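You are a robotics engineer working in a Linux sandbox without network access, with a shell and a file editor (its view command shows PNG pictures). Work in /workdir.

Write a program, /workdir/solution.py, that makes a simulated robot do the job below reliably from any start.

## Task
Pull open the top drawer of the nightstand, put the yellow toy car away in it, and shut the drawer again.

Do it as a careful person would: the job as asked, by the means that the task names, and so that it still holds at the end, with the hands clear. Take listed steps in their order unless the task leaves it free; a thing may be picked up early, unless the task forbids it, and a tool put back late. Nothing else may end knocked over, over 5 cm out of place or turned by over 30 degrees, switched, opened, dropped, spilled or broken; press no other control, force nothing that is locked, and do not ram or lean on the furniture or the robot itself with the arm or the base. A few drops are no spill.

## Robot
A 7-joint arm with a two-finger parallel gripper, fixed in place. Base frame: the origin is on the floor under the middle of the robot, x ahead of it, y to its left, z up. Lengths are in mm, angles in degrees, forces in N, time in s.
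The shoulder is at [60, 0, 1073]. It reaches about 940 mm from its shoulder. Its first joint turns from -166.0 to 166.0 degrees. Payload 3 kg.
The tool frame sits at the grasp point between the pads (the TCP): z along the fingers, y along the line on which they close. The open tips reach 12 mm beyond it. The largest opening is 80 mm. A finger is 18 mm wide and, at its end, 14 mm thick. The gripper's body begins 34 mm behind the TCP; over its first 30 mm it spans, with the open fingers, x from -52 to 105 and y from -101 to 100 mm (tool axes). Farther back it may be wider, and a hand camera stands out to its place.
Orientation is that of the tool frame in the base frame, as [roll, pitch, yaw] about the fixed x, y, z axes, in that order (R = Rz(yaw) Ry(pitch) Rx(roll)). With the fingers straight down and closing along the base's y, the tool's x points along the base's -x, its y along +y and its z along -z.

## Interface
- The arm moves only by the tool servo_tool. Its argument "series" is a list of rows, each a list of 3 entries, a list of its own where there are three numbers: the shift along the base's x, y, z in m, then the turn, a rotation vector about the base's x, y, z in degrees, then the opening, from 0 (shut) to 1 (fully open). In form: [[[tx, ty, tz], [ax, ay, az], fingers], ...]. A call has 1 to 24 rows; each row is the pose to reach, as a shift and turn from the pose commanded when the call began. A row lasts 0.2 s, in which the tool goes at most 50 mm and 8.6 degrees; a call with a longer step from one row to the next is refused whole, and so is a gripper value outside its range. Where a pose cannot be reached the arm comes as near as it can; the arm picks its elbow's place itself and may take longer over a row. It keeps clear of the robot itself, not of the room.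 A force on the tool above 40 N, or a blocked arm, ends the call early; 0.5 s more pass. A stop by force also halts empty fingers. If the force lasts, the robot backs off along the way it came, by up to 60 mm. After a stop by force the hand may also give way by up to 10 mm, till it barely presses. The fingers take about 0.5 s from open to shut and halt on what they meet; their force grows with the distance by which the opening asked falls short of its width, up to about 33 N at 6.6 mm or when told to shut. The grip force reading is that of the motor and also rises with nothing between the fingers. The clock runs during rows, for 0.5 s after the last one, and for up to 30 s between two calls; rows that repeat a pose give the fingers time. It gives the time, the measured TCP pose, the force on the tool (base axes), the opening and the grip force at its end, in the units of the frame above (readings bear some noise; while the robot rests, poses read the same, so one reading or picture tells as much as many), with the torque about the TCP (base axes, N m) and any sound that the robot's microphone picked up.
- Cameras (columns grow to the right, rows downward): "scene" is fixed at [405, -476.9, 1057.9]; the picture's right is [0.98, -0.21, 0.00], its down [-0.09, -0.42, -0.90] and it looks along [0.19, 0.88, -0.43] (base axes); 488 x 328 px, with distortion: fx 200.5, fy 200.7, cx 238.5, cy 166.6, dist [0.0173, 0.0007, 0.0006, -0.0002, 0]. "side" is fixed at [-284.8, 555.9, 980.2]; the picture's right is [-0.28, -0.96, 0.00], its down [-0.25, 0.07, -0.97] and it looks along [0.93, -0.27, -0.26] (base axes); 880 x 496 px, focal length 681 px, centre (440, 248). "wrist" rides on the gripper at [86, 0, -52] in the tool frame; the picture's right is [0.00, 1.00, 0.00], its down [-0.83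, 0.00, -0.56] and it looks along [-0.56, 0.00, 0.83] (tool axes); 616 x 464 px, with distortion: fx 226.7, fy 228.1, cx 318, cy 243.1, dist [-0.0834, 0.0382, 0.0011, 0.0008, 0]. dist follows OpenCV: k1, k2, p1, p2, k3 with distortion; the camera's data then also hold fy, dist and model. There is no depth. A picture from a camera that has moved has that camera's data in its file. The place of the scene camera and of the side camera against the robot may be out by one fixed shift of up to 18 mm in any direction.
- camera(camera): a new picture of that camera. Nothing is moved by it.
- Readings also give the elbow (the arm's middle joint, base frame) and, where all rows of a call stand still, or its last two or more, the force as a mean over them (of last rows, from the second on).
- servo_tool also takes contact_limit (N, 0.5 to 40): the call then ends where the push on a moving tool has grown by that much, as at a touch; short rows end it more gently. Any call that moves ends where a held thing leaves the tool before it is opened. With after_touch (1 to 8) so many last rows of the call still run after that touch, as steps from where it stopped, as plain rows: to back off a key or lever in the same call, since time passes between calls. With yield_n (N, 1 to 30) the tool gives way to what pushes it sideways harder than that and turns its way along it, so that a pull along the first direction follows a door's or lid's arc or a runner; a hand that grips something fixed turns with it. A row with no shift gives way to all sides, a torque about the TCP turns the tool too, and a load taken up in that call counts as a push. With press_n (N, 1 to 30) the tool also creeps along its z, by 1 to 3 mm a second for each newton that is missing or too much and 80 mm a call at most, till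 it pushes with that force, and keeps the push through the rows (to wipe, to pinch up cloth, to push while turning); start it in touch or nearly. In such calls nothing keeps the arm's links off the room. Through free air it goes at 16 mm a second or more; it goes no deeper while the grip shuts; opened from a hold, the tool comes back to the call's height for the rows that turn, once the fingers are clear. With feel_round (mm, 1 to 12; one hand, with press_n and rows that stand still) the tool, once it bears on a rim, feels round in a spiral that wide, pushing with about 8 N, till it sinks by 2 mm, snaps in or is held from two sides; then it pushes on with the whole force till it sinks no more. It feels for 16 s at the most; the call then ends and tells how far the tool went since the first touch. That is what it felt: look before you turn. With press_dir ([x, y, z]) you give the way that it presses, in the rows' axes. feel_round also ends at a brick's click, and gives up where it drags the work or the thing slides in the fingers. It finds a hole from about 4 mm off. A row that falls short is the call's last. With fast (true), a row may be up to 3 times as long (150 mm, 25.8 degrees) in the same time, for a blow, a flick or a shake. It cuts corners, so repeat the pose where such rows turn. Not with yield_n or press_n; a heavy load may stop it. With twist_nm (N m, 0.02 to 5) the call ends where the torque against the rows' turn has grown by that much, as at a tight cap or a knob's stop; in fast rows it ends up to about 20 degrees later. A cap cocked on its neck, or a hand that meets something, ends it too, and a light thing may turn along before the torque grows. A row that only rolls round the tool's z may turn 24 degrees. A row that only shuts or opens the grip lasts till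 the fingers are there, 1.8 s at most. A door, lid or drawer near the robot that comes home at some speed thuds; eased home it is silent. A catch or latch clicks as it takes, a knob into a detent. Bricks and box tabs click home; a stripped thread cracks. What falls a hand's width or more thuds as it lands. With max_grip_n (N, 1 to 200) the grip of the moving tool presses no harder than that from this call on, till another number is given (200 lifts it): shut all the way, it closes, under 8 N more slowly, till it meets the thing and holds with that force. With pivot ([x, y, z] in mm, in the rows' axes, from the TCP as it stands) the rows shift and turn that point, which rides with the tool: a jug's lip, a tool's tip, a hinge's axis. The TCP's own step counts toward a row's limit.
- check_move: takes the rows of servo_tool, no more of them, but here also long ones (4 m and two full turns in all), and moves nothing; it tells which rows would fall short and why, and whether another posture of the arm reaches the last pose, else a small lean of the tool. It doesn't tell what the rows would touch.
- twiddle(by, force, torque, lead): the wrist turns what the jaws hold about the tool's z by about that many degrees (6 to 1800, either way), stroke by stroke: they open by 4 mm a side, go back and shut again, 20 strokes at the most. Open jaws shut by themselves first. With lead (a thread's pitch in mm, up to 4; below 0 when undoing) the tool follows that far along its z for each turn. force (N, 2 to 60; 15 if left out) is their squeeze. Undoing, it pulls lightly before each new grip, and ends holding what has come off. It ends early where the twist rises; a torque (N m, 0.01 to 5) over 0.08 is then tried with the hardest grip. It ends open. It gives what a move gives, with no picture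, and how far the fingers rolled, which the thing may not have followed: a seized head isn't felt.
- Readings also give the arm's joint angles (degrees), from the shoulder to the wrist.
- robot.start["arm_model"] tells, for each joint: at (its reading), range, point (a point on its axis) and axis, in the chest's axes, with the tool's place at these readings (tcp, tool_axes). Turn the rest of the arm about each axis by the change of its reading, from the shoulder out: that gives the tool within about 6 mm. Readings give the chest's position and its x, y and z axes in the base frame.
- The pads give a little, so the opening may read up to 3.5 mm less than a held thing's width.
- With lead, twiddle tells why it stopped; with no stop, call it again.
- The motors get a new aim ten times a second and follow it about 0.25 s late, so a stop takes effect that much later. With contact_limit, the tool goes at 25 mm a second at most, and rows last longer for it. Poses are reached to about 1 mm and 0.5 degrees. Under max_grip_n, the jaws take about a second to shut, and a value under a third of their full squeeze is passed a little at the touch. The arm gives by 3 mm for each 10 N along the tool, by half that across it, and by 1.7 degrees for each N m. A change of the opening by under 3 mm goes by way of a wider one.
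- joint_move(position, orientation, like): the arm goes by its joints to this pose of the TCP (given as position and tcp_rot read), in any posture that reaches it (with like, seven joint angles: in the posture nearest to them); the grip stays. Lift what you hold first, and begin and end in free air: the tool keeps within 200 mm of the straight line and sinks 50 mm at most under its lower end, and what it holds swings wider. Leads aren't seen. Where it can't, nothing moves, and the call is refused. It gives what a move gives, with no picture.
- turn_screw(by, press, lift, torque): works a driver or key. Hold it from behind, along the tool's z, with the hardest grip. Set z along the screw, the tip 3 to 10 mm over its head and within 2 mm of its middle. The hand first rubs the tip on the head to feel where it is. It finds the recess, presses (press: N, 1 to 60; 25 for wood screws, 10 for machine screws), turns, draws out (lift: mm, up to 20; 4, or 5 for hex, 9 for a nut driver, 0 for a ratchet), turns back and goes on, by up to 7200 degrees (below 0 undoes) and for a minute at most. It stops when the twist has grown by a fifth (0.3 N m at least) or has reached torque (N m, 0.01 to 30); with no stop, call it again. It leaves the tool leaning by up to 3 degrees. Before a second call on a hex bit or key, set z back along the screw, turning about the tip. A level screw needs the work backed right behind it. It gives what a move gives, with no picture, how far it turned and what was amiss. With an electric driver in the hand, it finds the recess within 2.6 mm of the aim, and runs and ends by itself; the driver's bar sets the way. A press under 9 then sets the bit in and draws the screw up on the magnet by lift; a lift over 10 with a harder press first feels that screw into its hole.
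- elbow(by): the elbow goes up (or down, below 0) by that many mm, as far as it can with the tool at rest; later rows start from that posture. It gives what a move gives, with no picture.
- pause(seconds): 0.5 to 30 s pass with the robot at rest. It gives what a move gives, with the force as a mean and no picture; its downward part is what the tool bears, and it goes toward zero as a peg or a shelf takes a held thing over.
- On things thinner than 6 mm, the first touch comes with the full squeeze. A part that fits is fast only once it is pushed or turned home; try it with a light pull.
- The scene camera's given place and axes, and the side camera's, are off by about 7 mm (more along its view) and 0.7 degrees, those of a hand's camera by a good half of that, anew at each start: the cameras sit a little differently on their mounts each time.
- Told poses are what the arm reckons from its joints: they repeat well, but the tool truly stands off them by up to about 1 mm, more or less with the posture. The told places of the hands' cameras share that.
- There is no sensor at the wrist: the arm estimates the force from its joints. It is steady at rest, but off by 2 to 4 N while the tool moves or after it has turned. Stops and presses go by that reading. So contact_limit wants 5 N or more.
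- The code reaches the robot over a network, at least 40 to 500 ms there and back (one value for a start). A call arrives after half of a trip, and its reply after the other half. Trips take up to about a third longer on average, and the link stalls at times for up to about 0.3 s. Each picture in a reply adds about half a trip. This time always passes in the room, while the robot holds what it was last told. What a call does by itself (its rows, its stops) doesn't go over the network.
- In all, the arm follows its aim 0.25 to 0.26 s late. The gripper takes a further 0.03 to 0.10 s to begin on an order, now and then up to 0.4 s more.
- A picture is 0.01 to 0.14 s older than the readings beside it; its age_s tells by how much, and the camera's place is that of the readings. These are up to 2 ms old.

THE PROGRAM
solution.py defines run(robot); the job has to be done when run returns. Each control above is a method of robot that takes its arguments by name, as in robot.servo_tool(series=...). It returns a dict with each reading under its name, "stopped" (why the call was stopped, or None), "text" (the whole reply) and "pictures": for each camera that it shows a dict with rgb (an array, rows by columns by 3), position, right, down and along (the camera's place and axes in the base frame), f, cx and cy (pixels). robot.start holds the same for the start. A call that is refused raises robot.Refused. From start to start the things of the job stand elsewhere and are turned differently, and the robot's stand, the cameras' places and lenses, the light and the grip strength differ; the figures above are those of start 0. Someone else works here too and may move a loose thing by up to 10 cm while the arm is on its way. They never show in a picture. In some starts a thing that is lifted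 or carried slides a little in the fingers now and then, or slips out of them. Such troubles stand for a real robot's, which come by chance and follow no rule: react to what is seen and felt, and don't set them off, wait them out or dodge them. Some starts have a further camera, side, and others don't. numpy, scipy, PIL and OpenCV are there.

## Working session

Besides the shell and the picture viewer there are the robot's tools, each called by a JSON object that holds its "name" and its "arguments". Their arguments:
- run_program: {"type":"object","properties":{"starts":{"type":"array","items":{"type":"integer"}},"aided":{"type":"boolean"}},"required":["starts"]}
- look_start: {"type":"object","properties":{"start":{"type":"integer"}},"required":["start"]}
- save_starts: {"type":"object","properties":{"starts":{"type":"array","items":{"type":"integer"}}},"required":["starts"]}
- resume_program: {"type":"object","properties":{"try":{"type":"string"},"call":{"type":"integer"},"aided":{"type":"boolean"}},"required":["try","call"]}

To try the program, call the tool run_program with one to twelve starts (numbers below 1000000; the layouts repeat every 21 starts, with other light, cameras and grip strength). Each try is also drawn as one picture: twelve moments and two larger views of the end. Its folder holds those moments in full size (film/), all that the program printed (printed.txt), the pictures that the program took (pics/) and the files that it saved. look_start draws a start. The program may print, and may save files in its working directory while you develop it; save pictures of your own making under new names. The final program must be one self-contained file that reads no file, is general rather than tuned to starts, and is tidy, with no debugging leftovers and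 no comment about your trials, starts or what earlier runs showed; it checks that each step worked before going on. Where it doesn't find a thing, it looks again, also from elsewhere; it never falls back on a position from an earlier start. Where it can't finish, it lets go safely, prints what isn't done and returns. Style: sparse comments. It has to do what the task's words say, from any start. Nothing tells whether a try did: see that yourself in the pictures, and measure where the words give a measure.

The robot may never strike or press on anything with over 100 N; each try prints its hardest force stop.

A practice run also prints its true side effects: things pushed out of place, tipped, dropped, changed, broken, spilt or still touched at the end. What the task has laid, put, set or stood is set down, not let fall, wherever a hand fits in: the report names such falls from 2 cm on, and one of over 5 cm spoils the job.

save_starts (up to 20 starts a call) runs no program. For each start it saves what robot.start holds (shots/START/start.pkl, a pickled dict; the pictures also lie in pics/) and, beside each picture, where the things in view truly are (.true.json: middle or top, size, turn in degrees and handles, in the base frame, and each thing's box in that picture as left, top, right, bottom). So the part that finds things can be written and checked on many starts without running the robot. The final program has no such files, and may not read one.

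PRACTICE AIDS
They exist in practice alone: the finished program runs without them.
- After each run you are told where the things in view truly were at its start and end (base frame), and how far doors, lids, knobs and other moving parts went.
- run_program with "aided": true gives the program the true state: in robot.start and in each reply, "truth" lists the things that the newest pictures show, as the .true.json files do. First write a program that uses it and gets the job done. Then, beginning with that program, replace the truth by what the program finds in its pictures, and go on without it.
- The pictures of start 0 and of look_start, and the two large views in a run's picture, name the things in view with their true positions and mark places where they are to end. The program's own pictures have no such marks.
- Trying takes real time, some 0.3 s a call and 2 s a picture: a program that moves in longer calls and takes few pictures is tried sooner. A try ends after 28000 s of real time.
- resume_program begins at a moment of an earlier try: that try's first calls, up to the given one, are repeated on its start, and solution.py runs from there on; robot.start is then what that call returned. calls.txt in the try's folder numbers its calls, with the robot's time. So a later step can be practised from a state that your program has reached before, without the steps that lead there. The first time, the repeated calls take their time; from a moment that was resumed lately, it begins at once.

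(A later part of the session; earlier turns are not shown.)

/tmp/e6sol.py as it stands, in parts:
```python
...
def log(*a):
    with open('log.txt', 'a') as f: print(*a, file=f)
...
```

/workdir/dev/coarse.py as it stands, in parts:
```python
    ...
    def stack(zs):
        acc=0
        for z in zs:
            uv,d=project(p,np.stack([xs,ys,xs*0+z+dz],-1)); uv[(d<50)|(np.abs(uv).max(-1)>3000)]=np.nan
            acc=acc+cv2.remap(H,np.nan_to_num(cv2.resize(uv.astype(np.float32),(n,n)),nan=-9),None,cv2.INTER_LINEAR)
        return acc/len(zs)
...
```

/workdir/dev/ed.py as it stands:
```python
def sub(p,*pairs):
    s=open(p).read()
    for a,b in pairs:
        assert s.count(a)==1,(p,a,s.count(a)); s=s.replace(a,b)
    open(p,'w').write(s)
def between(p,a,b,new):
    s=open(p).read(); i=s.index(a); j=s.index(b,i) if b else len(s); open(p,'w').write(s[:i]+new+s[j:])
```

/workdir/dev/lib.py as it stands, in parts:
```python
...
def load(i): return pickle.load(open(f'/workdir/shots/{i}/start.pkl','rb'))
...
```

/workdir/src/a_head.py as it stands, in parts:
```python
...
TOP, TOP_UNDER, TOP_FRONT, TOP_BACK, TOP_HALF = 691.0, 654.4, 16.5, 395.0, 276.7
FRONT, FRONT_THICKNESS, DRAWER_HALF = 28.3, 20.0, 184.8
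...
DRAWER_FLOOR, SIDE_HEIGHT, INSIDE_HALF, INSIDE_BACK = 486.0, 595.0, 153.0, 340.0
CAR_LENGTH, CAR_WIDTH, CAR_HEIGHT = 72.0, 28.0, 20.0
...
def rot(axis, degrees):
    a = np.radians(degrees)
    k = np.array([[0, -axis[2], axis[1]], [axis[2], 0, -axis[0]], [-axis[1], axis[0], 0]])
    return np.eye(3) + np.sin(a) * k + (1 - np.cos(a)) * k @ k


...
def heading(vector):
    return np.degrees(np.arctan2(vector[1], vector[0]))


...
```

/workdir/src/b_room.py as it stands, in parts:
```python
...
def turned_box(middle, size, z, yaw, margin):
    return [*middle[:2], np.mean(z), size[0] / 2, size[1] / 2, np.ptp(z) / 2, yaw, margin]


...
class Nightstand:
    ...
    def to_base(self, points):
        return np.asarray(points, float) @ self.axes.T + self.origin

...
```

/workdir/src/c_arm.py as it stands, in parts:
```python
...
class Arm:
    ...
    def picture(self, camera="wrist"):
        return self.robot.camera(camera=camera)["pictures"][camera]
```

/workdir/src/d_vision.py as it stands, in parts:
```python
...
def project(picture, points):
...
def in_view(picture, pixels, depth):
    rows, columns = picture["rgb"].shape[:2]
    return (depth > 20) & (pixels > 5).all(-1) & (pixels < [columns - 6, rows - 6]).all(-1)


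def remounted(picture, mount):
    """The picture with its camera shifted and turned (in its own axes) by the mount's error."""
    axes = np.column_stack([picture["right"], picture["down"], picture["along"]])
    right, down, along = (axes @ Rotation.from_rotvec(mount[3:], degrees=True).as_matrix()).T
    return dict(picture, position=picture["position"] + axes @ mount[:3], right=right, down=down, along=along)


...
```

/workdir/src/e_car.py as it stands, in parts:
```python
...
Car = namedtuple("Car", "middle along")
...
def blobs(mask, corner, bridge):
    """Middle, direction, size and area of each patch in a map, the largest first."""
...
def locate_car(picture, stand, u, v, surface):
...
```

View /workdir/dev/c.png

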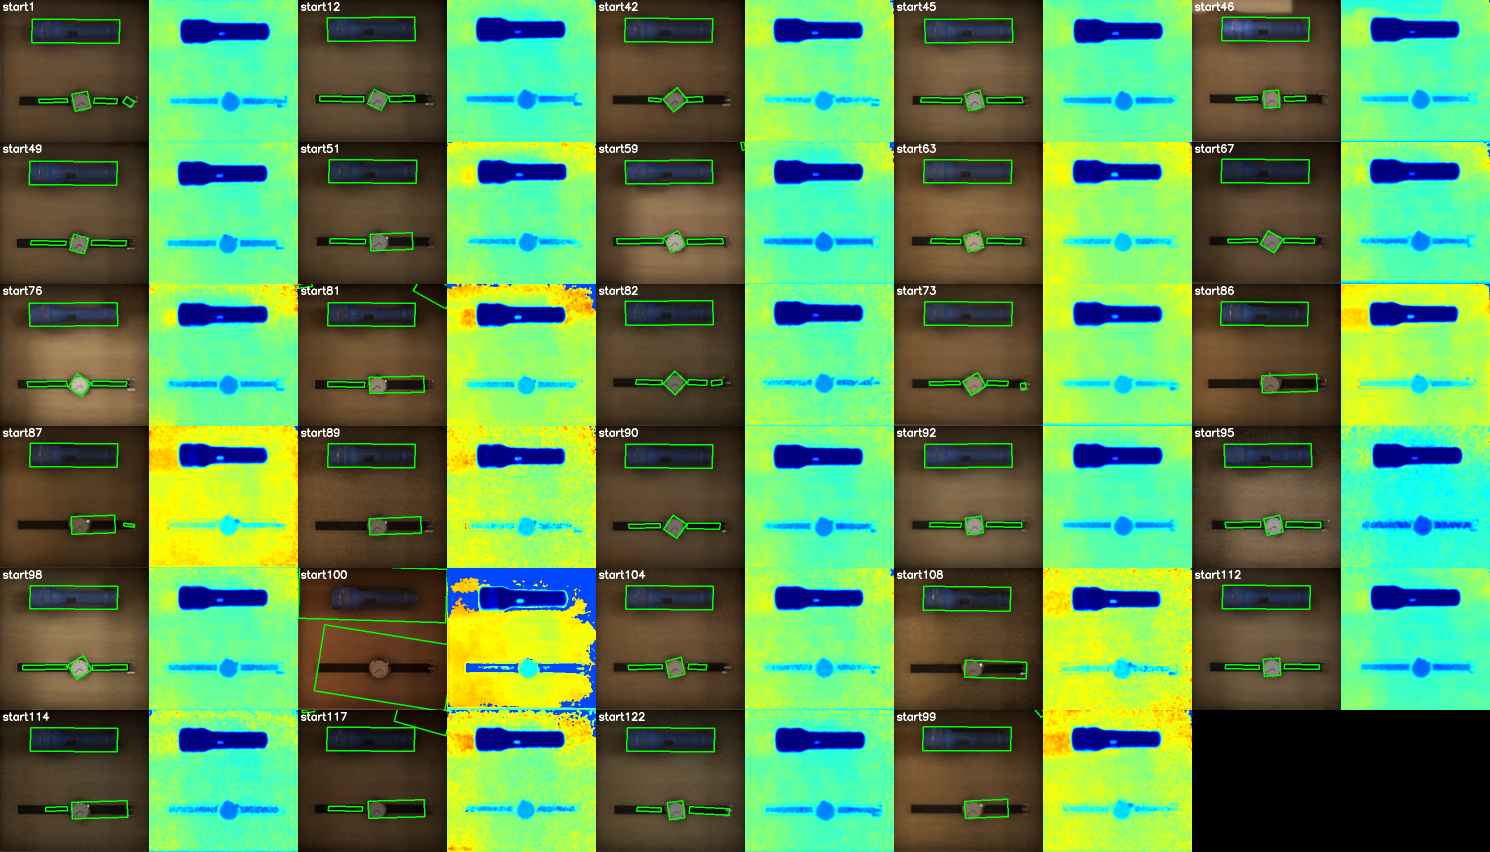

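```bash
cd /workdir && cp src/e_car.py /tmp/e_old.py && python3 - <<'E'
import sys; sys.path.insert(0,'dev')
from ed import *
between('src/e_car.py','def yellowness','def blobs','''def level_map(picture, stand, u, v, z):
    """Red, green and blue at the level z, one cell a mm; rows run along u and columns along v."""
    us, vs = np.meshgrid(np.arange(*u), np.arange(*v), indexing="ij")
    pixels, depth = project(picture, stand.to_base(np.stack([us, vs, np.full(us.shape, z)], -1)))
    rgb = cv2.GaussianBlur(picture["rgb"].astype(np.float32), (0, 0), 0.8)
    seen = in_view(picture, pixels, depth)
    return *(cv2.split(cv2.remap(rgb, pixels.astype(np.float32), None, cv2.INTER_LINEAR)) * seen + 5), seen


''')
between('src/e_car.py','def locate_car','def car_spheres','''def locate_car(picture, stand, u, v, surface):
    z = surface + CAR_HEIGHT / 2
    red, green, blue, seen = level_map(picture, stand, u, v, z)
    if not seen.any():
        return None
    chroma = (green - blue) * (green / red > 0.65 * np.median((green / red)[seen]))
    yellow = chroma / (green + blue)
    peak, ground = cv2.GaussianBlur(yellow, (0, 0), 2.5).max(), max(np.median(yellow[seen]), 0.12)
    if peak < max(0.35, ground + 0.15):
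        return None
    paint = yellow > (peak + ground) / 2
    glare = (chroma > 0.6 * np.median(chroma[paint])) & (ndimage.distance_transform_edt(~paint) < 15)
    for mask in (paint | glare, paint):
        for middle, along, size, area in blobs(mask, (u[0], v[0]), 15):
            if 0.8 * CAR_LENGTH < size[0] < 1.3 * CAR_LENGTH and size[1] < 1.6 * CAR_WIDTH and area > 500:
                return Car(stand.to_base([*middle, z]), stand.axes @ [*along, 0])
    return None


def drawer_contents(picture, stand, u, v):
    """Boxes around all that is bluer or darker than the drawer's wooden floor."""
    _, green, blue, _ = level_map(picture, stand, u, v, DRAWER_FLOOR + 12)
    yellow = cv2.GaussianBlur((green - blue) / (green + blue), (0, 0), 1.5)
    mask = (yellow < np.median(yellow) - 0.11) | (green < 0.6 * cv2.medianBlur(cv2.convertScaleAbs(green), 61))
    return [turned_box(middle, size, (DRAWER_FLOOR, DRAWER_FLOOR + min(size[1], 45)), heading(along), 0)
            for middle, along, size, _ in blobs(mask, (u[0], v[0]), 7)]


''')
E
cat > dev/d2.py <<'E'
import sys,re,os; sys.path.insert(0,'dev')
from fake import *
import fake
np.set_printoptions(precision=1)
old=dict(vars(fake)); exec(open('/tmp/e_old.py').read(),old)
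E={'old':[],'new':[]}; n=0
for r in sorted(glob.glob('runs/*')):
    if not os.path.exists(r+'/fit.pkl') or r.endswith('016_start73'): continue
    o,y,m=pickle.load(open(r+'/fit.pkl','rb')); st=Nightstand(o[0],o[1],y); L=open(r+'/log.txt').read().split('\n')
    for a,b in zip(L,L[1:]):
        if a.startswith('shot') and b.startswith('## car_'):
            k=int(a.split()[1]); p,t=pickle.load(open(r+'/shot%02d.pkl'%k,'rb')); p=remounted(p,m); top='top' in b
            if 'car' not in t: continue
            t=t['car']; there=abs(t['centre'][2]-(703 if top else 498))<15
            args=((TOP_FRONT-30,TOP_BACK),(-TOP_HALF-30,TOP_HALF+30),TOP) if top else ((FRONT+24-244,INSIDE_BACK-4-244),(-149,149),DRAWER_FLOOR)
            out=[];bad=False
            for nm,f in (('old',old['locate_car']),('new',locate_car)):
                c=f(p,st,*args)
                e=None if c is None else np.r_[((c.middle-t['centre'])@rot(Z,t['yaw']))[:2],(heading(c.along)-t['yaw']+90)%180-90]
                if e is not None and there: E[nm].append(e)
                bad|=(e is None)==there or (e is not None and (np.abs(e)>[3.9,3.5,4.5]).any()); out.append(e)
            if bad: print(r,k,'top' if top else 'drawer',there,*out)
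for k,v in E.items(): print(k,len(v),np.mean(v,0),np.std(v,0),np.abs(v).max(0))
E
python3 dev/d2.py; python3 dev/d1.py
```

```text
runs/008_start1 9 drawer True [-4.1 -0.8  0.2] [-3.8 -0.9  1.2]
runs/009_start49 18 drawer True [-5.6 -2.2  0.3] [-3.7 -1.8  0.9]
runs/016_start63 9 top True [-0.6 -1.2 -4.8] [-0.1 -0.9 -0.6]
runs/017_start86 7 top True [-7.7 -1.5 -1.2] [-7.7 -2.3 -1.3]
runs/017_start89 7 top True [-3.8  0.2  0.1] [-3.9 -0.1  0.3]
runs/017_start89 8 top True [-3.6 -0.1 -0.5] [-3.9 -0.5 -0. ]
runs/017_start89 9 drawer True None [-0.1  0.4 -0.4]
runs/017_start95 7 top True [-4.2 -1.7  4.2] [-4.  -1.8  3.8]
runs/017_start95 8 top True [-4.8 -2.   4.1] [-4.7 -2.2  3.4]
runs/019_start112 7 top True [-5.2 -1.2 -0.1] [-5.1 -1.3 -0.1]
runs/019_start112 8 top True [-5.1 -1.  -0. ] [-5.  -1.1 -0.1]
runs/019_start112 9 top True [-6.1 -0.8 -0.1] [-6.  -1.  -0.1]
runs/019_start112 10 top True [-6.2 -0.  -0.1] [-6.1 -0.2 -0.1]
runs/019_start114 9 top True [-4.1 -0.9 -1.1] [-4.5 -1.  -0.6]
runs/019_start117 6 top True [-3.9  0.2  2.7] [-3.9  0.1  2.6]
runs/019_start122 8 top True [-4.   1.2  0.1] [-3.6  1.1 -0.1]
runs/019_start122 18 top True [-4.   0.3  0.4] [-1.8 -0.1  0.5]
runs/019_start122 19 top True None [-0.5 -0.5 -1.6]
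runs/019_start122 21 top True None [-1.4 -0.5 -1.2]
runs/019_start122 22 top True [-4.1  0.3  0.3] [-1.8 -0.   0.6]
runs/019_start122 23 top True None [-1.5 -0.4 -0.5]
runs/019_start122 25 top True None [-1.7 -0.5 -0.7]
runs/019_start122 27 top True None [-0.8 -0.6 -1.5]
old 160 [-1.9 -0.1  0.2] [1.6 1.2 1.5] [7.7 3.2 4.8]
new 166 [-1.7 -0.2  0. ] [1.4 1.2 1.2] [7.7 3.1 3.8]Traceback (most recent call last):
  File "/workdir/dev/d1.py", line 15, in <module>
    ye=yellowness(p,st,u,v,498)
       ^^^^^^^^^^
NameError: name 'yellowness' is not defined
```

View /workdir/dev/c.png

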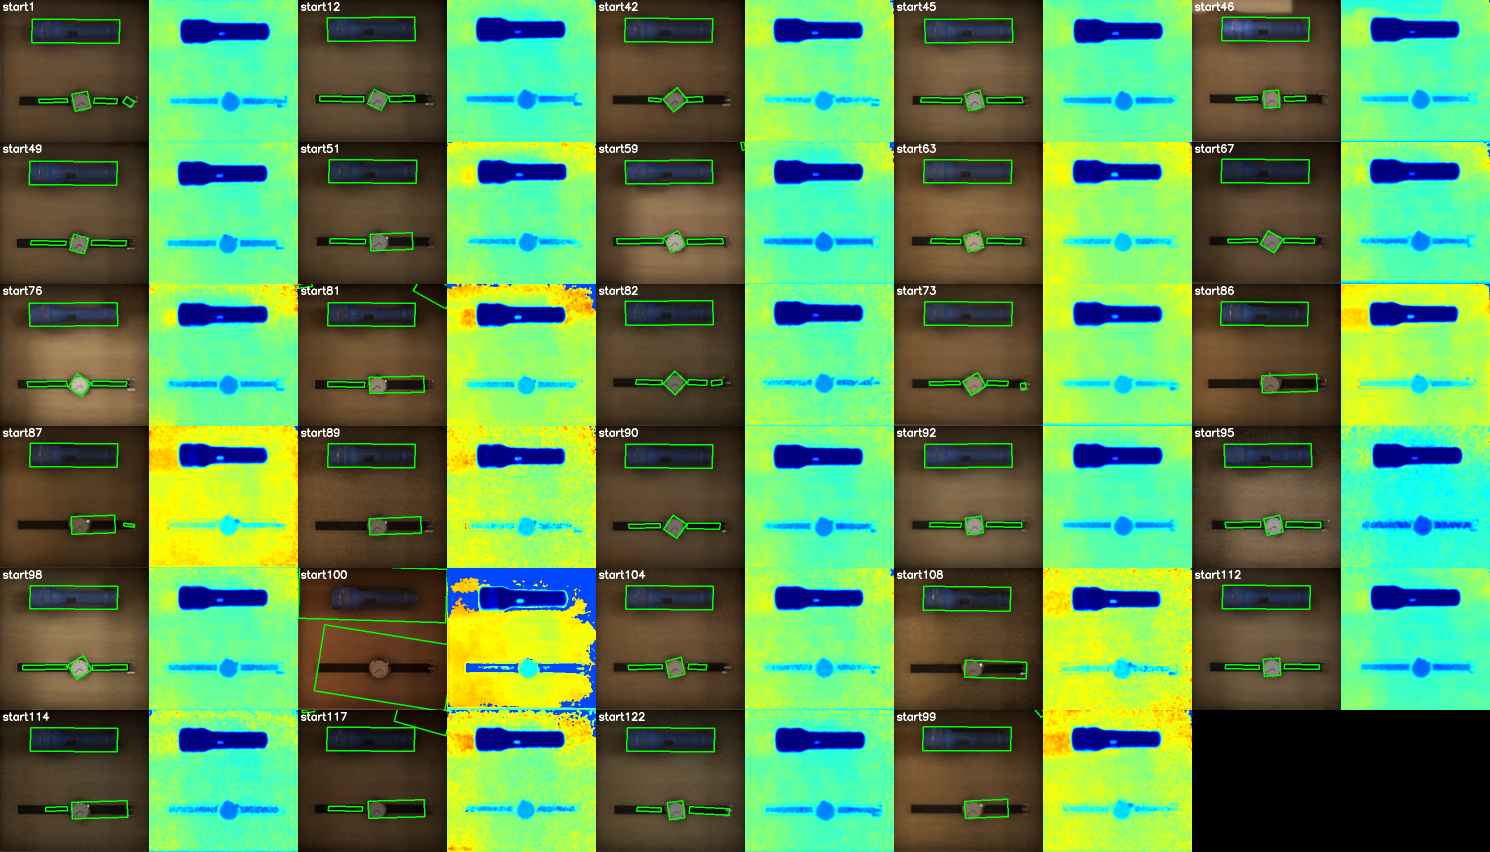

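```bash
cd /workdir && wc -l src/*.py && cat src/a_head.py src/b_room.py src/c_arm.py
```

```text
   62 src/a_head.py
  105 src/b_room.py
  161 src/c_arm.py
  169 src/d_vision.py
   64 src/e_car.py
  379 src/f_job.py
  940 total
"""Open the nightstand's top drawer, put the yellow toy car in it and shut it again.

Lengths are in mm and angles in degrees. The nightstand's frame has its origin on the floor
under the middle of the shut top handle: u points into the nightstand, v to the left, z up.
"""
from collections import namedtuple

import cv2
import numpy as np
from scipy import ndimage
from scipy.optimize import least_squares
from scipy.spatial.transform import Rotation

X, Y, Z = np.eye(3)

TOP, TOP_UNDER, TOP_FRONT, TOP_BACK, TOP_HALF = 691.0, 654.4, 16.5, 395.0, 276.7
FRONT, FRONT_THICKNESS, DRAWER_HALF = 28.3, 20.0, 184.8
GAP_HEIGHTS = (619.7, 465.1, 431.1, 280.1, 246.5, 93.0)
BAR_HEIGHTS = (542.0, 356.0, 170.0)
BAR_LENGTH, BAR_THICKNESS = 168.0, 11.0
DRAWER_FLOOR, SIDE_HEIGHT, INSIDE_HALF, INSIDE_BACK = 486.0, 595.0, 153.0, 340.0
CAR_LENGTH, CAR_WIDTH, CAR_HEIGHT = 72.0, 28.0, 20.0
MAX_OPENING, HANDLE_OPENING, CAR_OPENING, RELEASE_OPENING = 80.0, 40.0, 48.0, 40.0
FINGER_ROW = 295  # the hand fills the wrist picture below this row


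class Failed(Exception):
    pass


class Stopped(Failed):
    pass


def rot(axis, degrees):
    a = np.radians(degrees)
    k = np.array([[0, -axis[2], axis[1]], [axis[2], 0, -axis[0]], [-axis[1], axis[0], 0]])
    return np.eye(3) + np.sin(a) * k + (1 - np.cos(a)) * k @ k


def turn_between(start, end):
    return Rotation.from_matrix(end @ start.T).as_rotvec(degrees=True)


def heading(vector):
    return np.degrees(np.arctan2(vector[1], vector[0]))


def asin(value):
    return np.degrees(np.arcsin(np.clip(value, -1, 1)))


def beyond(value, limit):
    return np.maximum(value - limit, 0)


def tool_axes(azimuth, pitch, camera_ahead):
    """Fingers toward azimuth, pitched down from level, closing horizontally."""
    level = np.column_stack([Z, -Y, X] if camera_ahead else [-Z, Y, X])
    return rot(Z, azimuth) @ rot(Y, pitch) @ level


# ---------------------------------------------------------------- room and clearances

def box(u, v, z, margin):
    return [np.mean(u), np.mean(v), np.mean(z), np.ptp(u) / 2, np.ptp(v) / 2, np.ptp(z) / 2, 0, margin]


def turned_box(middle, size, z, yaw, margin):
    return [*middle[:2], np.mean(z), size[0] / 2, size[1] / 2, np.ptp(z) / 2, yaw, margin]


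def shifted(boxes, shift):
    return boxes + np.r_[shift, np.zeros(5)]


ROBOT_STAND = [box((-190, 165), (-120, 225), (678, 742), 10), box((-100, 135), (-95, 95), (0, 1000), 10)]
KEEP_OUT = {  # the nightstand and its surroundings, in its frame
    "top": box((TOP_FRONT, TOP_BACK), (-TOP_HALF, TOP_HALF), (TOP_UNDER, TOP), 0.5),
    "body": box((FRONT, TOP_BACK), (-270, 270), (0, TOP_UNDER), 1),
    "book": turned_box((193, -33), (220, 280), (TOP, 735), -65, 3),
    "box": turned_box((208, -4), (140, 224), (735, 835), -65, 6),
    "white car": turned_box((100, -93), (72, 30), (735, 755), 118, 8),
    "cap": box((50, 320), (70, 290), (TOP, 880), 10),
    "clock": box((338, 395), (-265, -120), (TOP, 890), 8),
    "lamp": box((204, 224), (39, 59), (1135, 2000), 170),
    "wall": box((380, 900), (-2000, 2000), (0, 2000), 10),
    "bed": box((-1700, 400), (-1500, -385), (0, 680), 15),
    "pillows": box((-1700, 400), (-1500, -435), (0, 920), 15),
    "cushion": box((-400, 100), (-1500, -560), (0, 1000), 15),
    "chair": box((-350, 400), (390, 1200), (0, 1000), 15),
}


def box_distances(points, boxes):
    d = points[:, None] - boxes[:, :3]
    c, s = np.cos(np.radians(boxes[:, 6])), np.sin(np.radians(boxes[:, 6]))
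    local = np.stack([c * d[..., 0] + s * d[..., 1], c * d[..., 1] - s * d[..., 0], d[..., 2]], -1)
    out = np.abs(local) - boxes[:, 3:6]
    return np.linalg.norm(np.maximum(out, 0), axis=-1) + np.minimum(out.max(-1), 0) - boxes[:, 7]


class Nightstand:
    def __init__(self, x, y, yaw):
        self.origin = np.array([x, y, 0.0])
        self.yaw = yaw
        self.axes = rot(Z, yaw)
        self.inward = self.axes[:, 0]

    def to_base(self, points):
        return np.asarray(points, float) @ self.axes.T + self.origin

    def to_local(self, points):
        return (np.asarray(points, float) - self.origin) @ self.axes

    def moved(self, u, v, turn):
        return Nightstand(*self.to_base([u, v, 0])[:2], self.yaw + turn)

    def handle(self, out):
        return self.to_base([-out, 0, BAR_HEIGHTS[0]])

    def obstacles(self, out, contents=(), with_handle=True):
        """Boxes in the base frame, with the drawer pulled out by `out`."""
        face, height = FRONT - out, GAP_HEIGHTS[1::-1]
        boxes = [
            *KEEP_OUT.values(), *contents,
            box((face, face + FRONT_THICKNESS), (-DRAWER_HALF, DRAWER_HALF), height, 5),
            box((face, FRONT), (-DRAWER_HALF, -INSIDE_HALF), (height[0], SIDE_HEIGHT), 5),
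            box((face, FRONT), (INSIDE_HALF, DRAWER_HALF), (height[0], SIDE_HEIGHT), 5),
            box((-10, FRONT), (-85, 85), (0, BAR_HEIGHTS[1] + 10), 8),
        ]
        if with_handle:
            boxes.append(box((-out - 10, face), (-85, 85), (BAR_HEIGHTS[0] - 10, BAR_HEIGHTS[0] + 10), 3))
        boxes = np.array(boxes, float)
        boxes[:, :3] = self.to_base(boxes[:, :3])
        boxes[:, 6] += self.yaw
        return np.vstack([boxes, ROBOT_STAND])


def hand_spheres():
    """Spheres (x, y, z, radius) in the tool frame, and how each moves with the opening."""
    body = [(x, y, -40, 6.5) for x in (-12, 12) for y in np.linspace(-94, 94, 31)]
    body += [(0, y, z, 24) for y in np.linspace(-77, 77, 11) for z in (-58, -82)]
    body += [(x, y, z, 12) for x in (-11, 11) for y in (-89, 89) for z in (-56, -74, -92)]
    body += [(-47, y, z, 6) for y in (-10, 0, 10) for z in (-48, -60, -72)]
    body += [(90, 0, -63, 20), (60, 0, -80, 12), (0, 62, -122, 34), (0, -62, -122, 34)]
    body += [(0, 0, -130, 48), (0, 0, -165, 50), (0, 0, -200, 52), (0, 0, -240, 56)]
    finger = [(x, y, z, 3.3) for x in (-6, 6) for y in (3, 11) for z in (0, 9)]
    finger += [(x, y, z, 5) for x in (-6, 6) for y, z in ((13, -10), (20, -24))]
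    fingers = [(x, side * y, z, r) for side in (-1, 1) for x, y, z, r in finger]
    spheres = np.array(body + fingers, float)
    spread = np.zeros_like(spheres)
    spread[len(body):, 1] = np.sign(spheres[len(body):, 1]) / 2
    return spheres, spread


def fingertip(tcp, axes, side):
    """Where one finger of the wide open hand would touch a level surface."""
    corners = np.array([(x, side * (MAX_OPENING / 2 + y), 11.5) for x in (-8, 8) for y in (1, 13)]) @ axes.T
    return tcp + np.average(corners, axis=0, weights=np.exp(corners[:, 2].min() - corners[:, 2]))


HAND, HAND_SPREAD = hand_spheres()
# back along the forearm from the wrist, sideways along the sixth axis, radius
FOREARM = np.array([(0, 0, 58), (0, 78, 54), (90, 85, 42), (160, 55, 48), (230, 0, 60), (330, 0, 66)], float)


# ---------------------------------------------------------------- arm

NO_LOAD = np.zeros((0, 4))


class Arm:
    def __init__(self, robot):
        self.robot = robot
        self.state = robot.start
        self.opening = MAX_OPENING
        self.load = NO_LOAD
        model, chest = robot.start["arm_model"], np.array(robot.start["chest position"])
        self.zero = np.array(model["at"])
        self.low, self.high = np.array(model["range"]).T
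        self.points = np.array(model["point"]) + chest
        self.joint_axes = np.array([a / np.linalg.norm(a) for a in model["axis"]])
        self.zero_tcp = np.array(model["tcp"]) + chest
        self.zero_axes = Rotation.from_matrix(np.transpose(model["tool_axes"])).as_matrix()
        self.shoulder = self.points[0]

    @property
    def tcp(self):
        return np.array(self.state["position"], float)

    @property
    def axes(self):
        return Rotation.from_euler("xyz", self.state["tcp_rot"], degrees=True).as_matrix()

    @property
    def joints(self):
        return np.array(self.state["joint angles"], float)

    @property
    def force(self):
        return np.array(self.state["wrist_force"], float)

    @property
    def width(self):
        return self.state["width"]

    def forward(self, joints):
        """TCP, tool axes, and a point on and the direction of each joint's axis."""
        turn, shift, points, axes = np.eye(3), np.zeros(3), [], []
        for point, axis, angle in zip(self.points, self.joint_axes, joints - self.zero):
            points.append(turn @ point + shift)
            axes.append(turn @ axis)
            turn = turn @ rot(axis, angle)
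            shift = points[-1] - turn @ point
        return turn @ self.zero_tcp + shift, turn @ self.zero_axes, points, axes

    def clearances(self, joints, boxes, opening):
        """TCP, tool axes and the room left between the arm and each box."""
        tcp, axes, points, pivots = self.forward(joints)
        hand = np.vstack([HAND + HAND_SPREAD * opening, self.load])
        forearm = points[5] - FOREARM[:, :1] * pivots[4] + FOREARM[:, 1:2] * pivots[5]
        centres = np.vstack([hand[:, :3] @ axes.T + tcp, forearm])
        radii = np.r_[hand[:, 3], FOREARM[:, 2]]
        return tcp, axes, (box_distances(centres, boxes) - radii[:, None]).min(0)

    def solve(self, residual, seeds):
        """Joint angles (of one or several postures in a row) with the least residual, and its cost."""
        count = len(seeds[0]) // 7
        low, high = np.tile(self.low + 0.5, count), np.tile(self.high - 0.5, count)
        fits = [least_squares(residual, np.clip(seed, low + 1, high - 1), bounds=(low, high),
                              x_scale=10, ftol=1e-4, max_nfev=70) for seed in seeds]
        best = min(fits, key=lambda fit: fit.cost)
        return best.x, best.cost

    def strain(self, joints):
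        """Residuals that keep the elbow up and the joints off their ends."""
        near_end = beyond(np.maximum(self.low - joints, joints - self.high), -8)
        return np.r_[joints[2] * 0.04, near_end * 0.15]

    def posture(self, tcp, axes, boxes, seed, room=25):
        """A posture close to the given pose that leaves room around the arm."""
        def residual(joints):
            at, turned, clear = self.clearances(joints, boxes, max(self.opening, HANDLE_OPENING))
            return np.r_[(at - tcp) * 0.15, turn_between(turned, axes) * 0.2, beyond(room, clear) * weight,
                         (joints - seed) * 0.015, self.strain(joints)]
        joints = seed
        for weight in (0, 0.7):
            joints = self.solve(residual, [joints])[0]
        return joints

    def route(self, goal, boxes, room):
        """Waypoints in joint space that lead to goal clear of the boxes."""
        start = self.joints
        ends = [(q, self.clearances(q, boxes, self.opening)) for q in (start, goal)]

        def free(a, b):
            for q in np.linspace(a, b, int(np.abs(b - a).max() / 2) + 3)[1:]:
                needed = np.min([clear - 1.5 + 0.3 * np.abs(q - end).max() for end, (_, _, clear) in ends], axis=0)
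                if (self.clearances(q, boxes, self.opening)[2] < np.minimum(needed, room)).any():
                    return False
            return True

        if free(start, goal):
            return [goal]
        rng = np.random.default_rng(0)
        vias = start + (goal - start) * rng.uniform(0, 1, (400, 1))
        spread = np.minimum([15, 25, 8, 25, 30, 25, 30], 2 + 0.3 * np.abs(goal - start).max())
        vias += rng.normal(size=(400, 7)) * rng.uniform(0.1, 1, (400, 1)) * spread

        def detour(via):
            tcp = self.forward(via)[0]
            return sum(np.linalg.norm(via - q) + 0.3 * np.linalg.norm(tcp - at) for q, (at, _, _) in ends)

        for via in sorted(np.clip(vias, self.low + 2, self.high - 2), key=detour):
            if free(via, start) and free(via, goal):
                return [via, goal]
        if room > 4:
            return self.route(goal, boxes, room / 2)
        raise Failed("there is no clear way for the arm")

    def travel(self, goal, boxes):
        if self.clearances(goal, boxes, self.opening)[2].min() < -1:
            raise Failed("there is no room for the arm")
        room = np.clip(0.35 * np.abs(goal - self.joints)[:6].max(), 4, 60)
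        for waypoint in self.route(goal, boxes, room):
            steps = int(np.ceil((np.abs(waypoint - self.joints) / [50, 40, 50, 50, 60, 60, 100]).max()))
            for joints in np.linspace(self.joints, waypoint, steps + 1)[1:]:
                if self.swing(joints):
                    raise Stopped("the arm was stopped on its way")

    def swing(self, joints):
        tcp, axes = self.forward(joints)[:2]
        try:
            self.state = self.robot.joint_move(
                position=tcp.tolist(), like=joints.tolist(),
                orientation=Rotation.from_matrix(axes).as_euler("xyz", degrees=True).tolist())
            return self.state["stopped"]
        except self.robot.Refused:
            # the same way for the tool, with the elbow left to the robot
            return any(self.move(*self.forward(q)[:2], contact_limit=20) for q in np.linspace(self.joints, joints, 6)[1:])

    def shift(self, shift, turn=np.zeros(3), step=20, **options):
        """Straight move in rows of `step` mm. Returns why it was stopped, or None."""
        count = int(max(np.linalg.norm(shift) / step, np.linalg.norm(turn) / 6)) + 1
        for done in range(0, count, 24):
            rows = [[(shift * k / count / 1000).tolist(), (turn * k / count).tolist(), self.opening / MAX_OPENING]
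                    for k in range(1, min(count - done, 24) + 1)]
            self.state = self.robot.servo_tool(series=rows, **options)
            if self.state["stopped"]:
                break
        return self.state["stopped"]

    def move(self, tcp, axes, **options):
        return self.shift(tcp - self.tcp, turn_between(self.axes, axes), **options)

    def fingers(self, *openings):
        self.opening = openings[-1]
        self.state = self.robot.servo_tool(
            series=[[[0, 0, 0], [0, 0, 0], opening / MAX_OPENING] for opening in (*openings, self.opening)])

    def grip(self, width):
        self.fingers(width + 8, width + 4, width, width - 4, 0)

    def picture(self, camera="wrist"):
        return self.robot.camera(camera=camera)["pictures"][camera]
```

```bash
cd /workdir && cat src/e_car.py && cat dev/d1.py && cat dev/build.sh
```

```text
# ---------------------------------------------------------------- finding the car and room for it

Car = namedtuple("Car", "middle along")


def level_map(picture, stand, u, v, z):
    """Red, green and blue at the level z, one cell a mm; rows run along u and columns along v."""
    us, vs = np.meshgrid(np.arange(*u), np.arange(*v), indexing="ij")
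    pixels, depth = project(picture, stand.to_base(np.stack([us, vs, np.full(us.shape, z)], -1)))
    rgb = cv2.GaussianBlur(picture["rgb"].astype(np.float32), (0, 0), 0.8)
    seen = in_view(picture, pixels, depth)
    return *(cv2.split(cv2.remap(rgb, pixels.astype(np.float32), None, cv2.INTER_LINEAR)) * seen + 5), seen


def blobs(mask, corner, bridge):
    """Middle, direction, size and area of each patch in a map, the largest first."""
    disc = cv2.getStructuringElement(cv2.MORPH_ELLIPSE, (bridge, bridge))
    mask = cv2.morphologyEx(ndimage.binary_opening(mask).astype(np.uint8), cv2.MORPH_CLOSE, disc)
    labels, count = ndimage.label(mask)
    found = []
    for label in range(1, count + 1):
        cells = np.argwhere(labels == label) + corner
        if len(cells) > 80:
            axes = np.linalg.eigh(np.cov(cells.T))[1][:, ::-1]
            low, high = np.percentile(cells @ axes, [0.5, 99.5], axis=0)
            found.append((axes @ (low + high) / 2, axes[:, 0], high - low, len(cells)))
    return sorted(found, key=lambda blob: -blob[3])


def locate_car(picture, stand, u, v, surface):
    z = surface + CAR_HEIGHT / 2
    red, green, blue, seen = level_map(picture, stand, u, v, z)
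    if not seen.any():
        return None
    chroma = (green - blue) * (green / red > 0.65 * np.median((green / red)[seen]))
    yellow = chroma / (green + blue)
    peak, ground = cv2.GaussianBlur(yellow, (0, 0), 2.5).max(), max(np.median(yellow[seen]), 0.12)
    if peak < max(0.35, ground + 0.15):
        return None
    paint = yellow > (peak + ground) / 2
    glare = (chroma > 0.6 * np.median(chroma[paint])) & (ndimage.distance_transform_edt(~paint) < 15)
    for mask in (paint | glare, paint):
        for middle, along, size, area in blobs(mask, (u[0], v[0]), 15):
            if 0.8 * CAR_LENGTH < size[0] < 1.3 * CAR_LENGTH and size[1] < 1.6 * CAR_WIDTH and area > 500:
                return Car(stand.to_base([*middle, z]), stand.axes @ [*along, 0])
    return None


def drawer_contents(picture, stand, u, v):
    """Boxes around all that is bluer or darker than the drawer's wooden floor."""
    _, green, blue, _ = level_map(picture, stand, u, v, DRAWER_FLOOR + 12)
    yellow = cv2.GaussianBlur((green - blue) / (green + blue), (0, 0), 1.5)
    mask = (yellow < np.median(yellow) - 0.11) | (green < 0.6 * cv2.medianBlur(cv2.convertScaleAbs(green), 61))
    return [turned_box(middle, size, (DRAWER_FLOOR, DRAWER_FLOOR + min(size[1], 45)), heading(along), 0)
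            for middle, along, size, _ in blobs(mask, (u[0], v[0]), 7)]


def car_spheres(car):
    radius = CAR_HEIGHT / 2
    across = np.cross(Z, car.along) * (CAR_WIDTH / 2 - radius)
    along = car.along * (CAR_LENGTH / 2 - radius + 2)
    return np.array([[*(car.middle + a * along + b * across), radius] for a in np.linspace(-1, 1, 5) for b in (-1, 1)])


import sys,re,os; sys.path.insert(0,'dev')
from fake import *
def drawer_shots():
    for r in sorted(glob.glob('runs/*')):
        if not os.path.exists(r+'/fit.pkl'): continue
        o,y,m=pickle.load(open(r+'/fit.pkl','rb')); st=Nightstand(o[0],o[1],y)
        for f in sorted(glob.glob(r+'/shot*.pkl')):
            p,t=pickle.load(open(f,'rb')); c=st.to_local(p['position'])
            if np.linalg.norm(c-[-100,0,866])<30: yield r,st,remounted(p,m); break
if __name__=='__main__':
  ims=[]
  for r,st,p in drawer_shots():
    u,v=(FRONT+24-244,INSIDE_BACK-4-244),(-149,149)
    us,vs=np.meshgrid(np.arange(*u),np.arange(*v),indexing='ij'); rgb=lib.ortho(p,st.to_base(np.stack([us,vs,us*0+498],-1)))[:,:,::-1].copy()
    ye=yellowness(p,st,u,v,498)
    for b in drawer_contents(p,st,u,v):
        R=rot(Z,b[6])[:2,:2]; c=np.array([b[:2]+R@[sx*b[3],sy*b[4]] for sx,sy in ((1,1),(1,-1),(-1,-1),(-1,1))])-[u[0],v[0]]
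        cv2.polylines(rgb,[c[:,::-1].astype(np.int32)],True,(0,255,0),2)
    cv2.putText(rgb,r[9:],(5,20),0,.7,(255,255,255),2)
    ims.append(cv2.resize(np.hstack([rgb,cv2.applyColorMap(np.clip(ye*400+50,0,255).astype(np.uint8),cv2.COLORMAP_JET)]),None,fx=.5,fy=.5,interpolation=cv2.INTER_AREA))
  ims=ims[-30:]
  while len(ims)%5: ims.append(ims[0]*0)
  cv2.imwrite('dev/c.png',np.vstack([np.hstack(ims[k:k+5]) for k in range(0,len(ims),5)]))
#!/bin/bash
cd /workdir
if [ "$1" = final ]; then cat src/[a-f]_*.py > solution.py; else cat src/[a-f]_*.py dev/hook.py dev/spy.py > solution.py; fi
python3 -m py_compile solution.py
```

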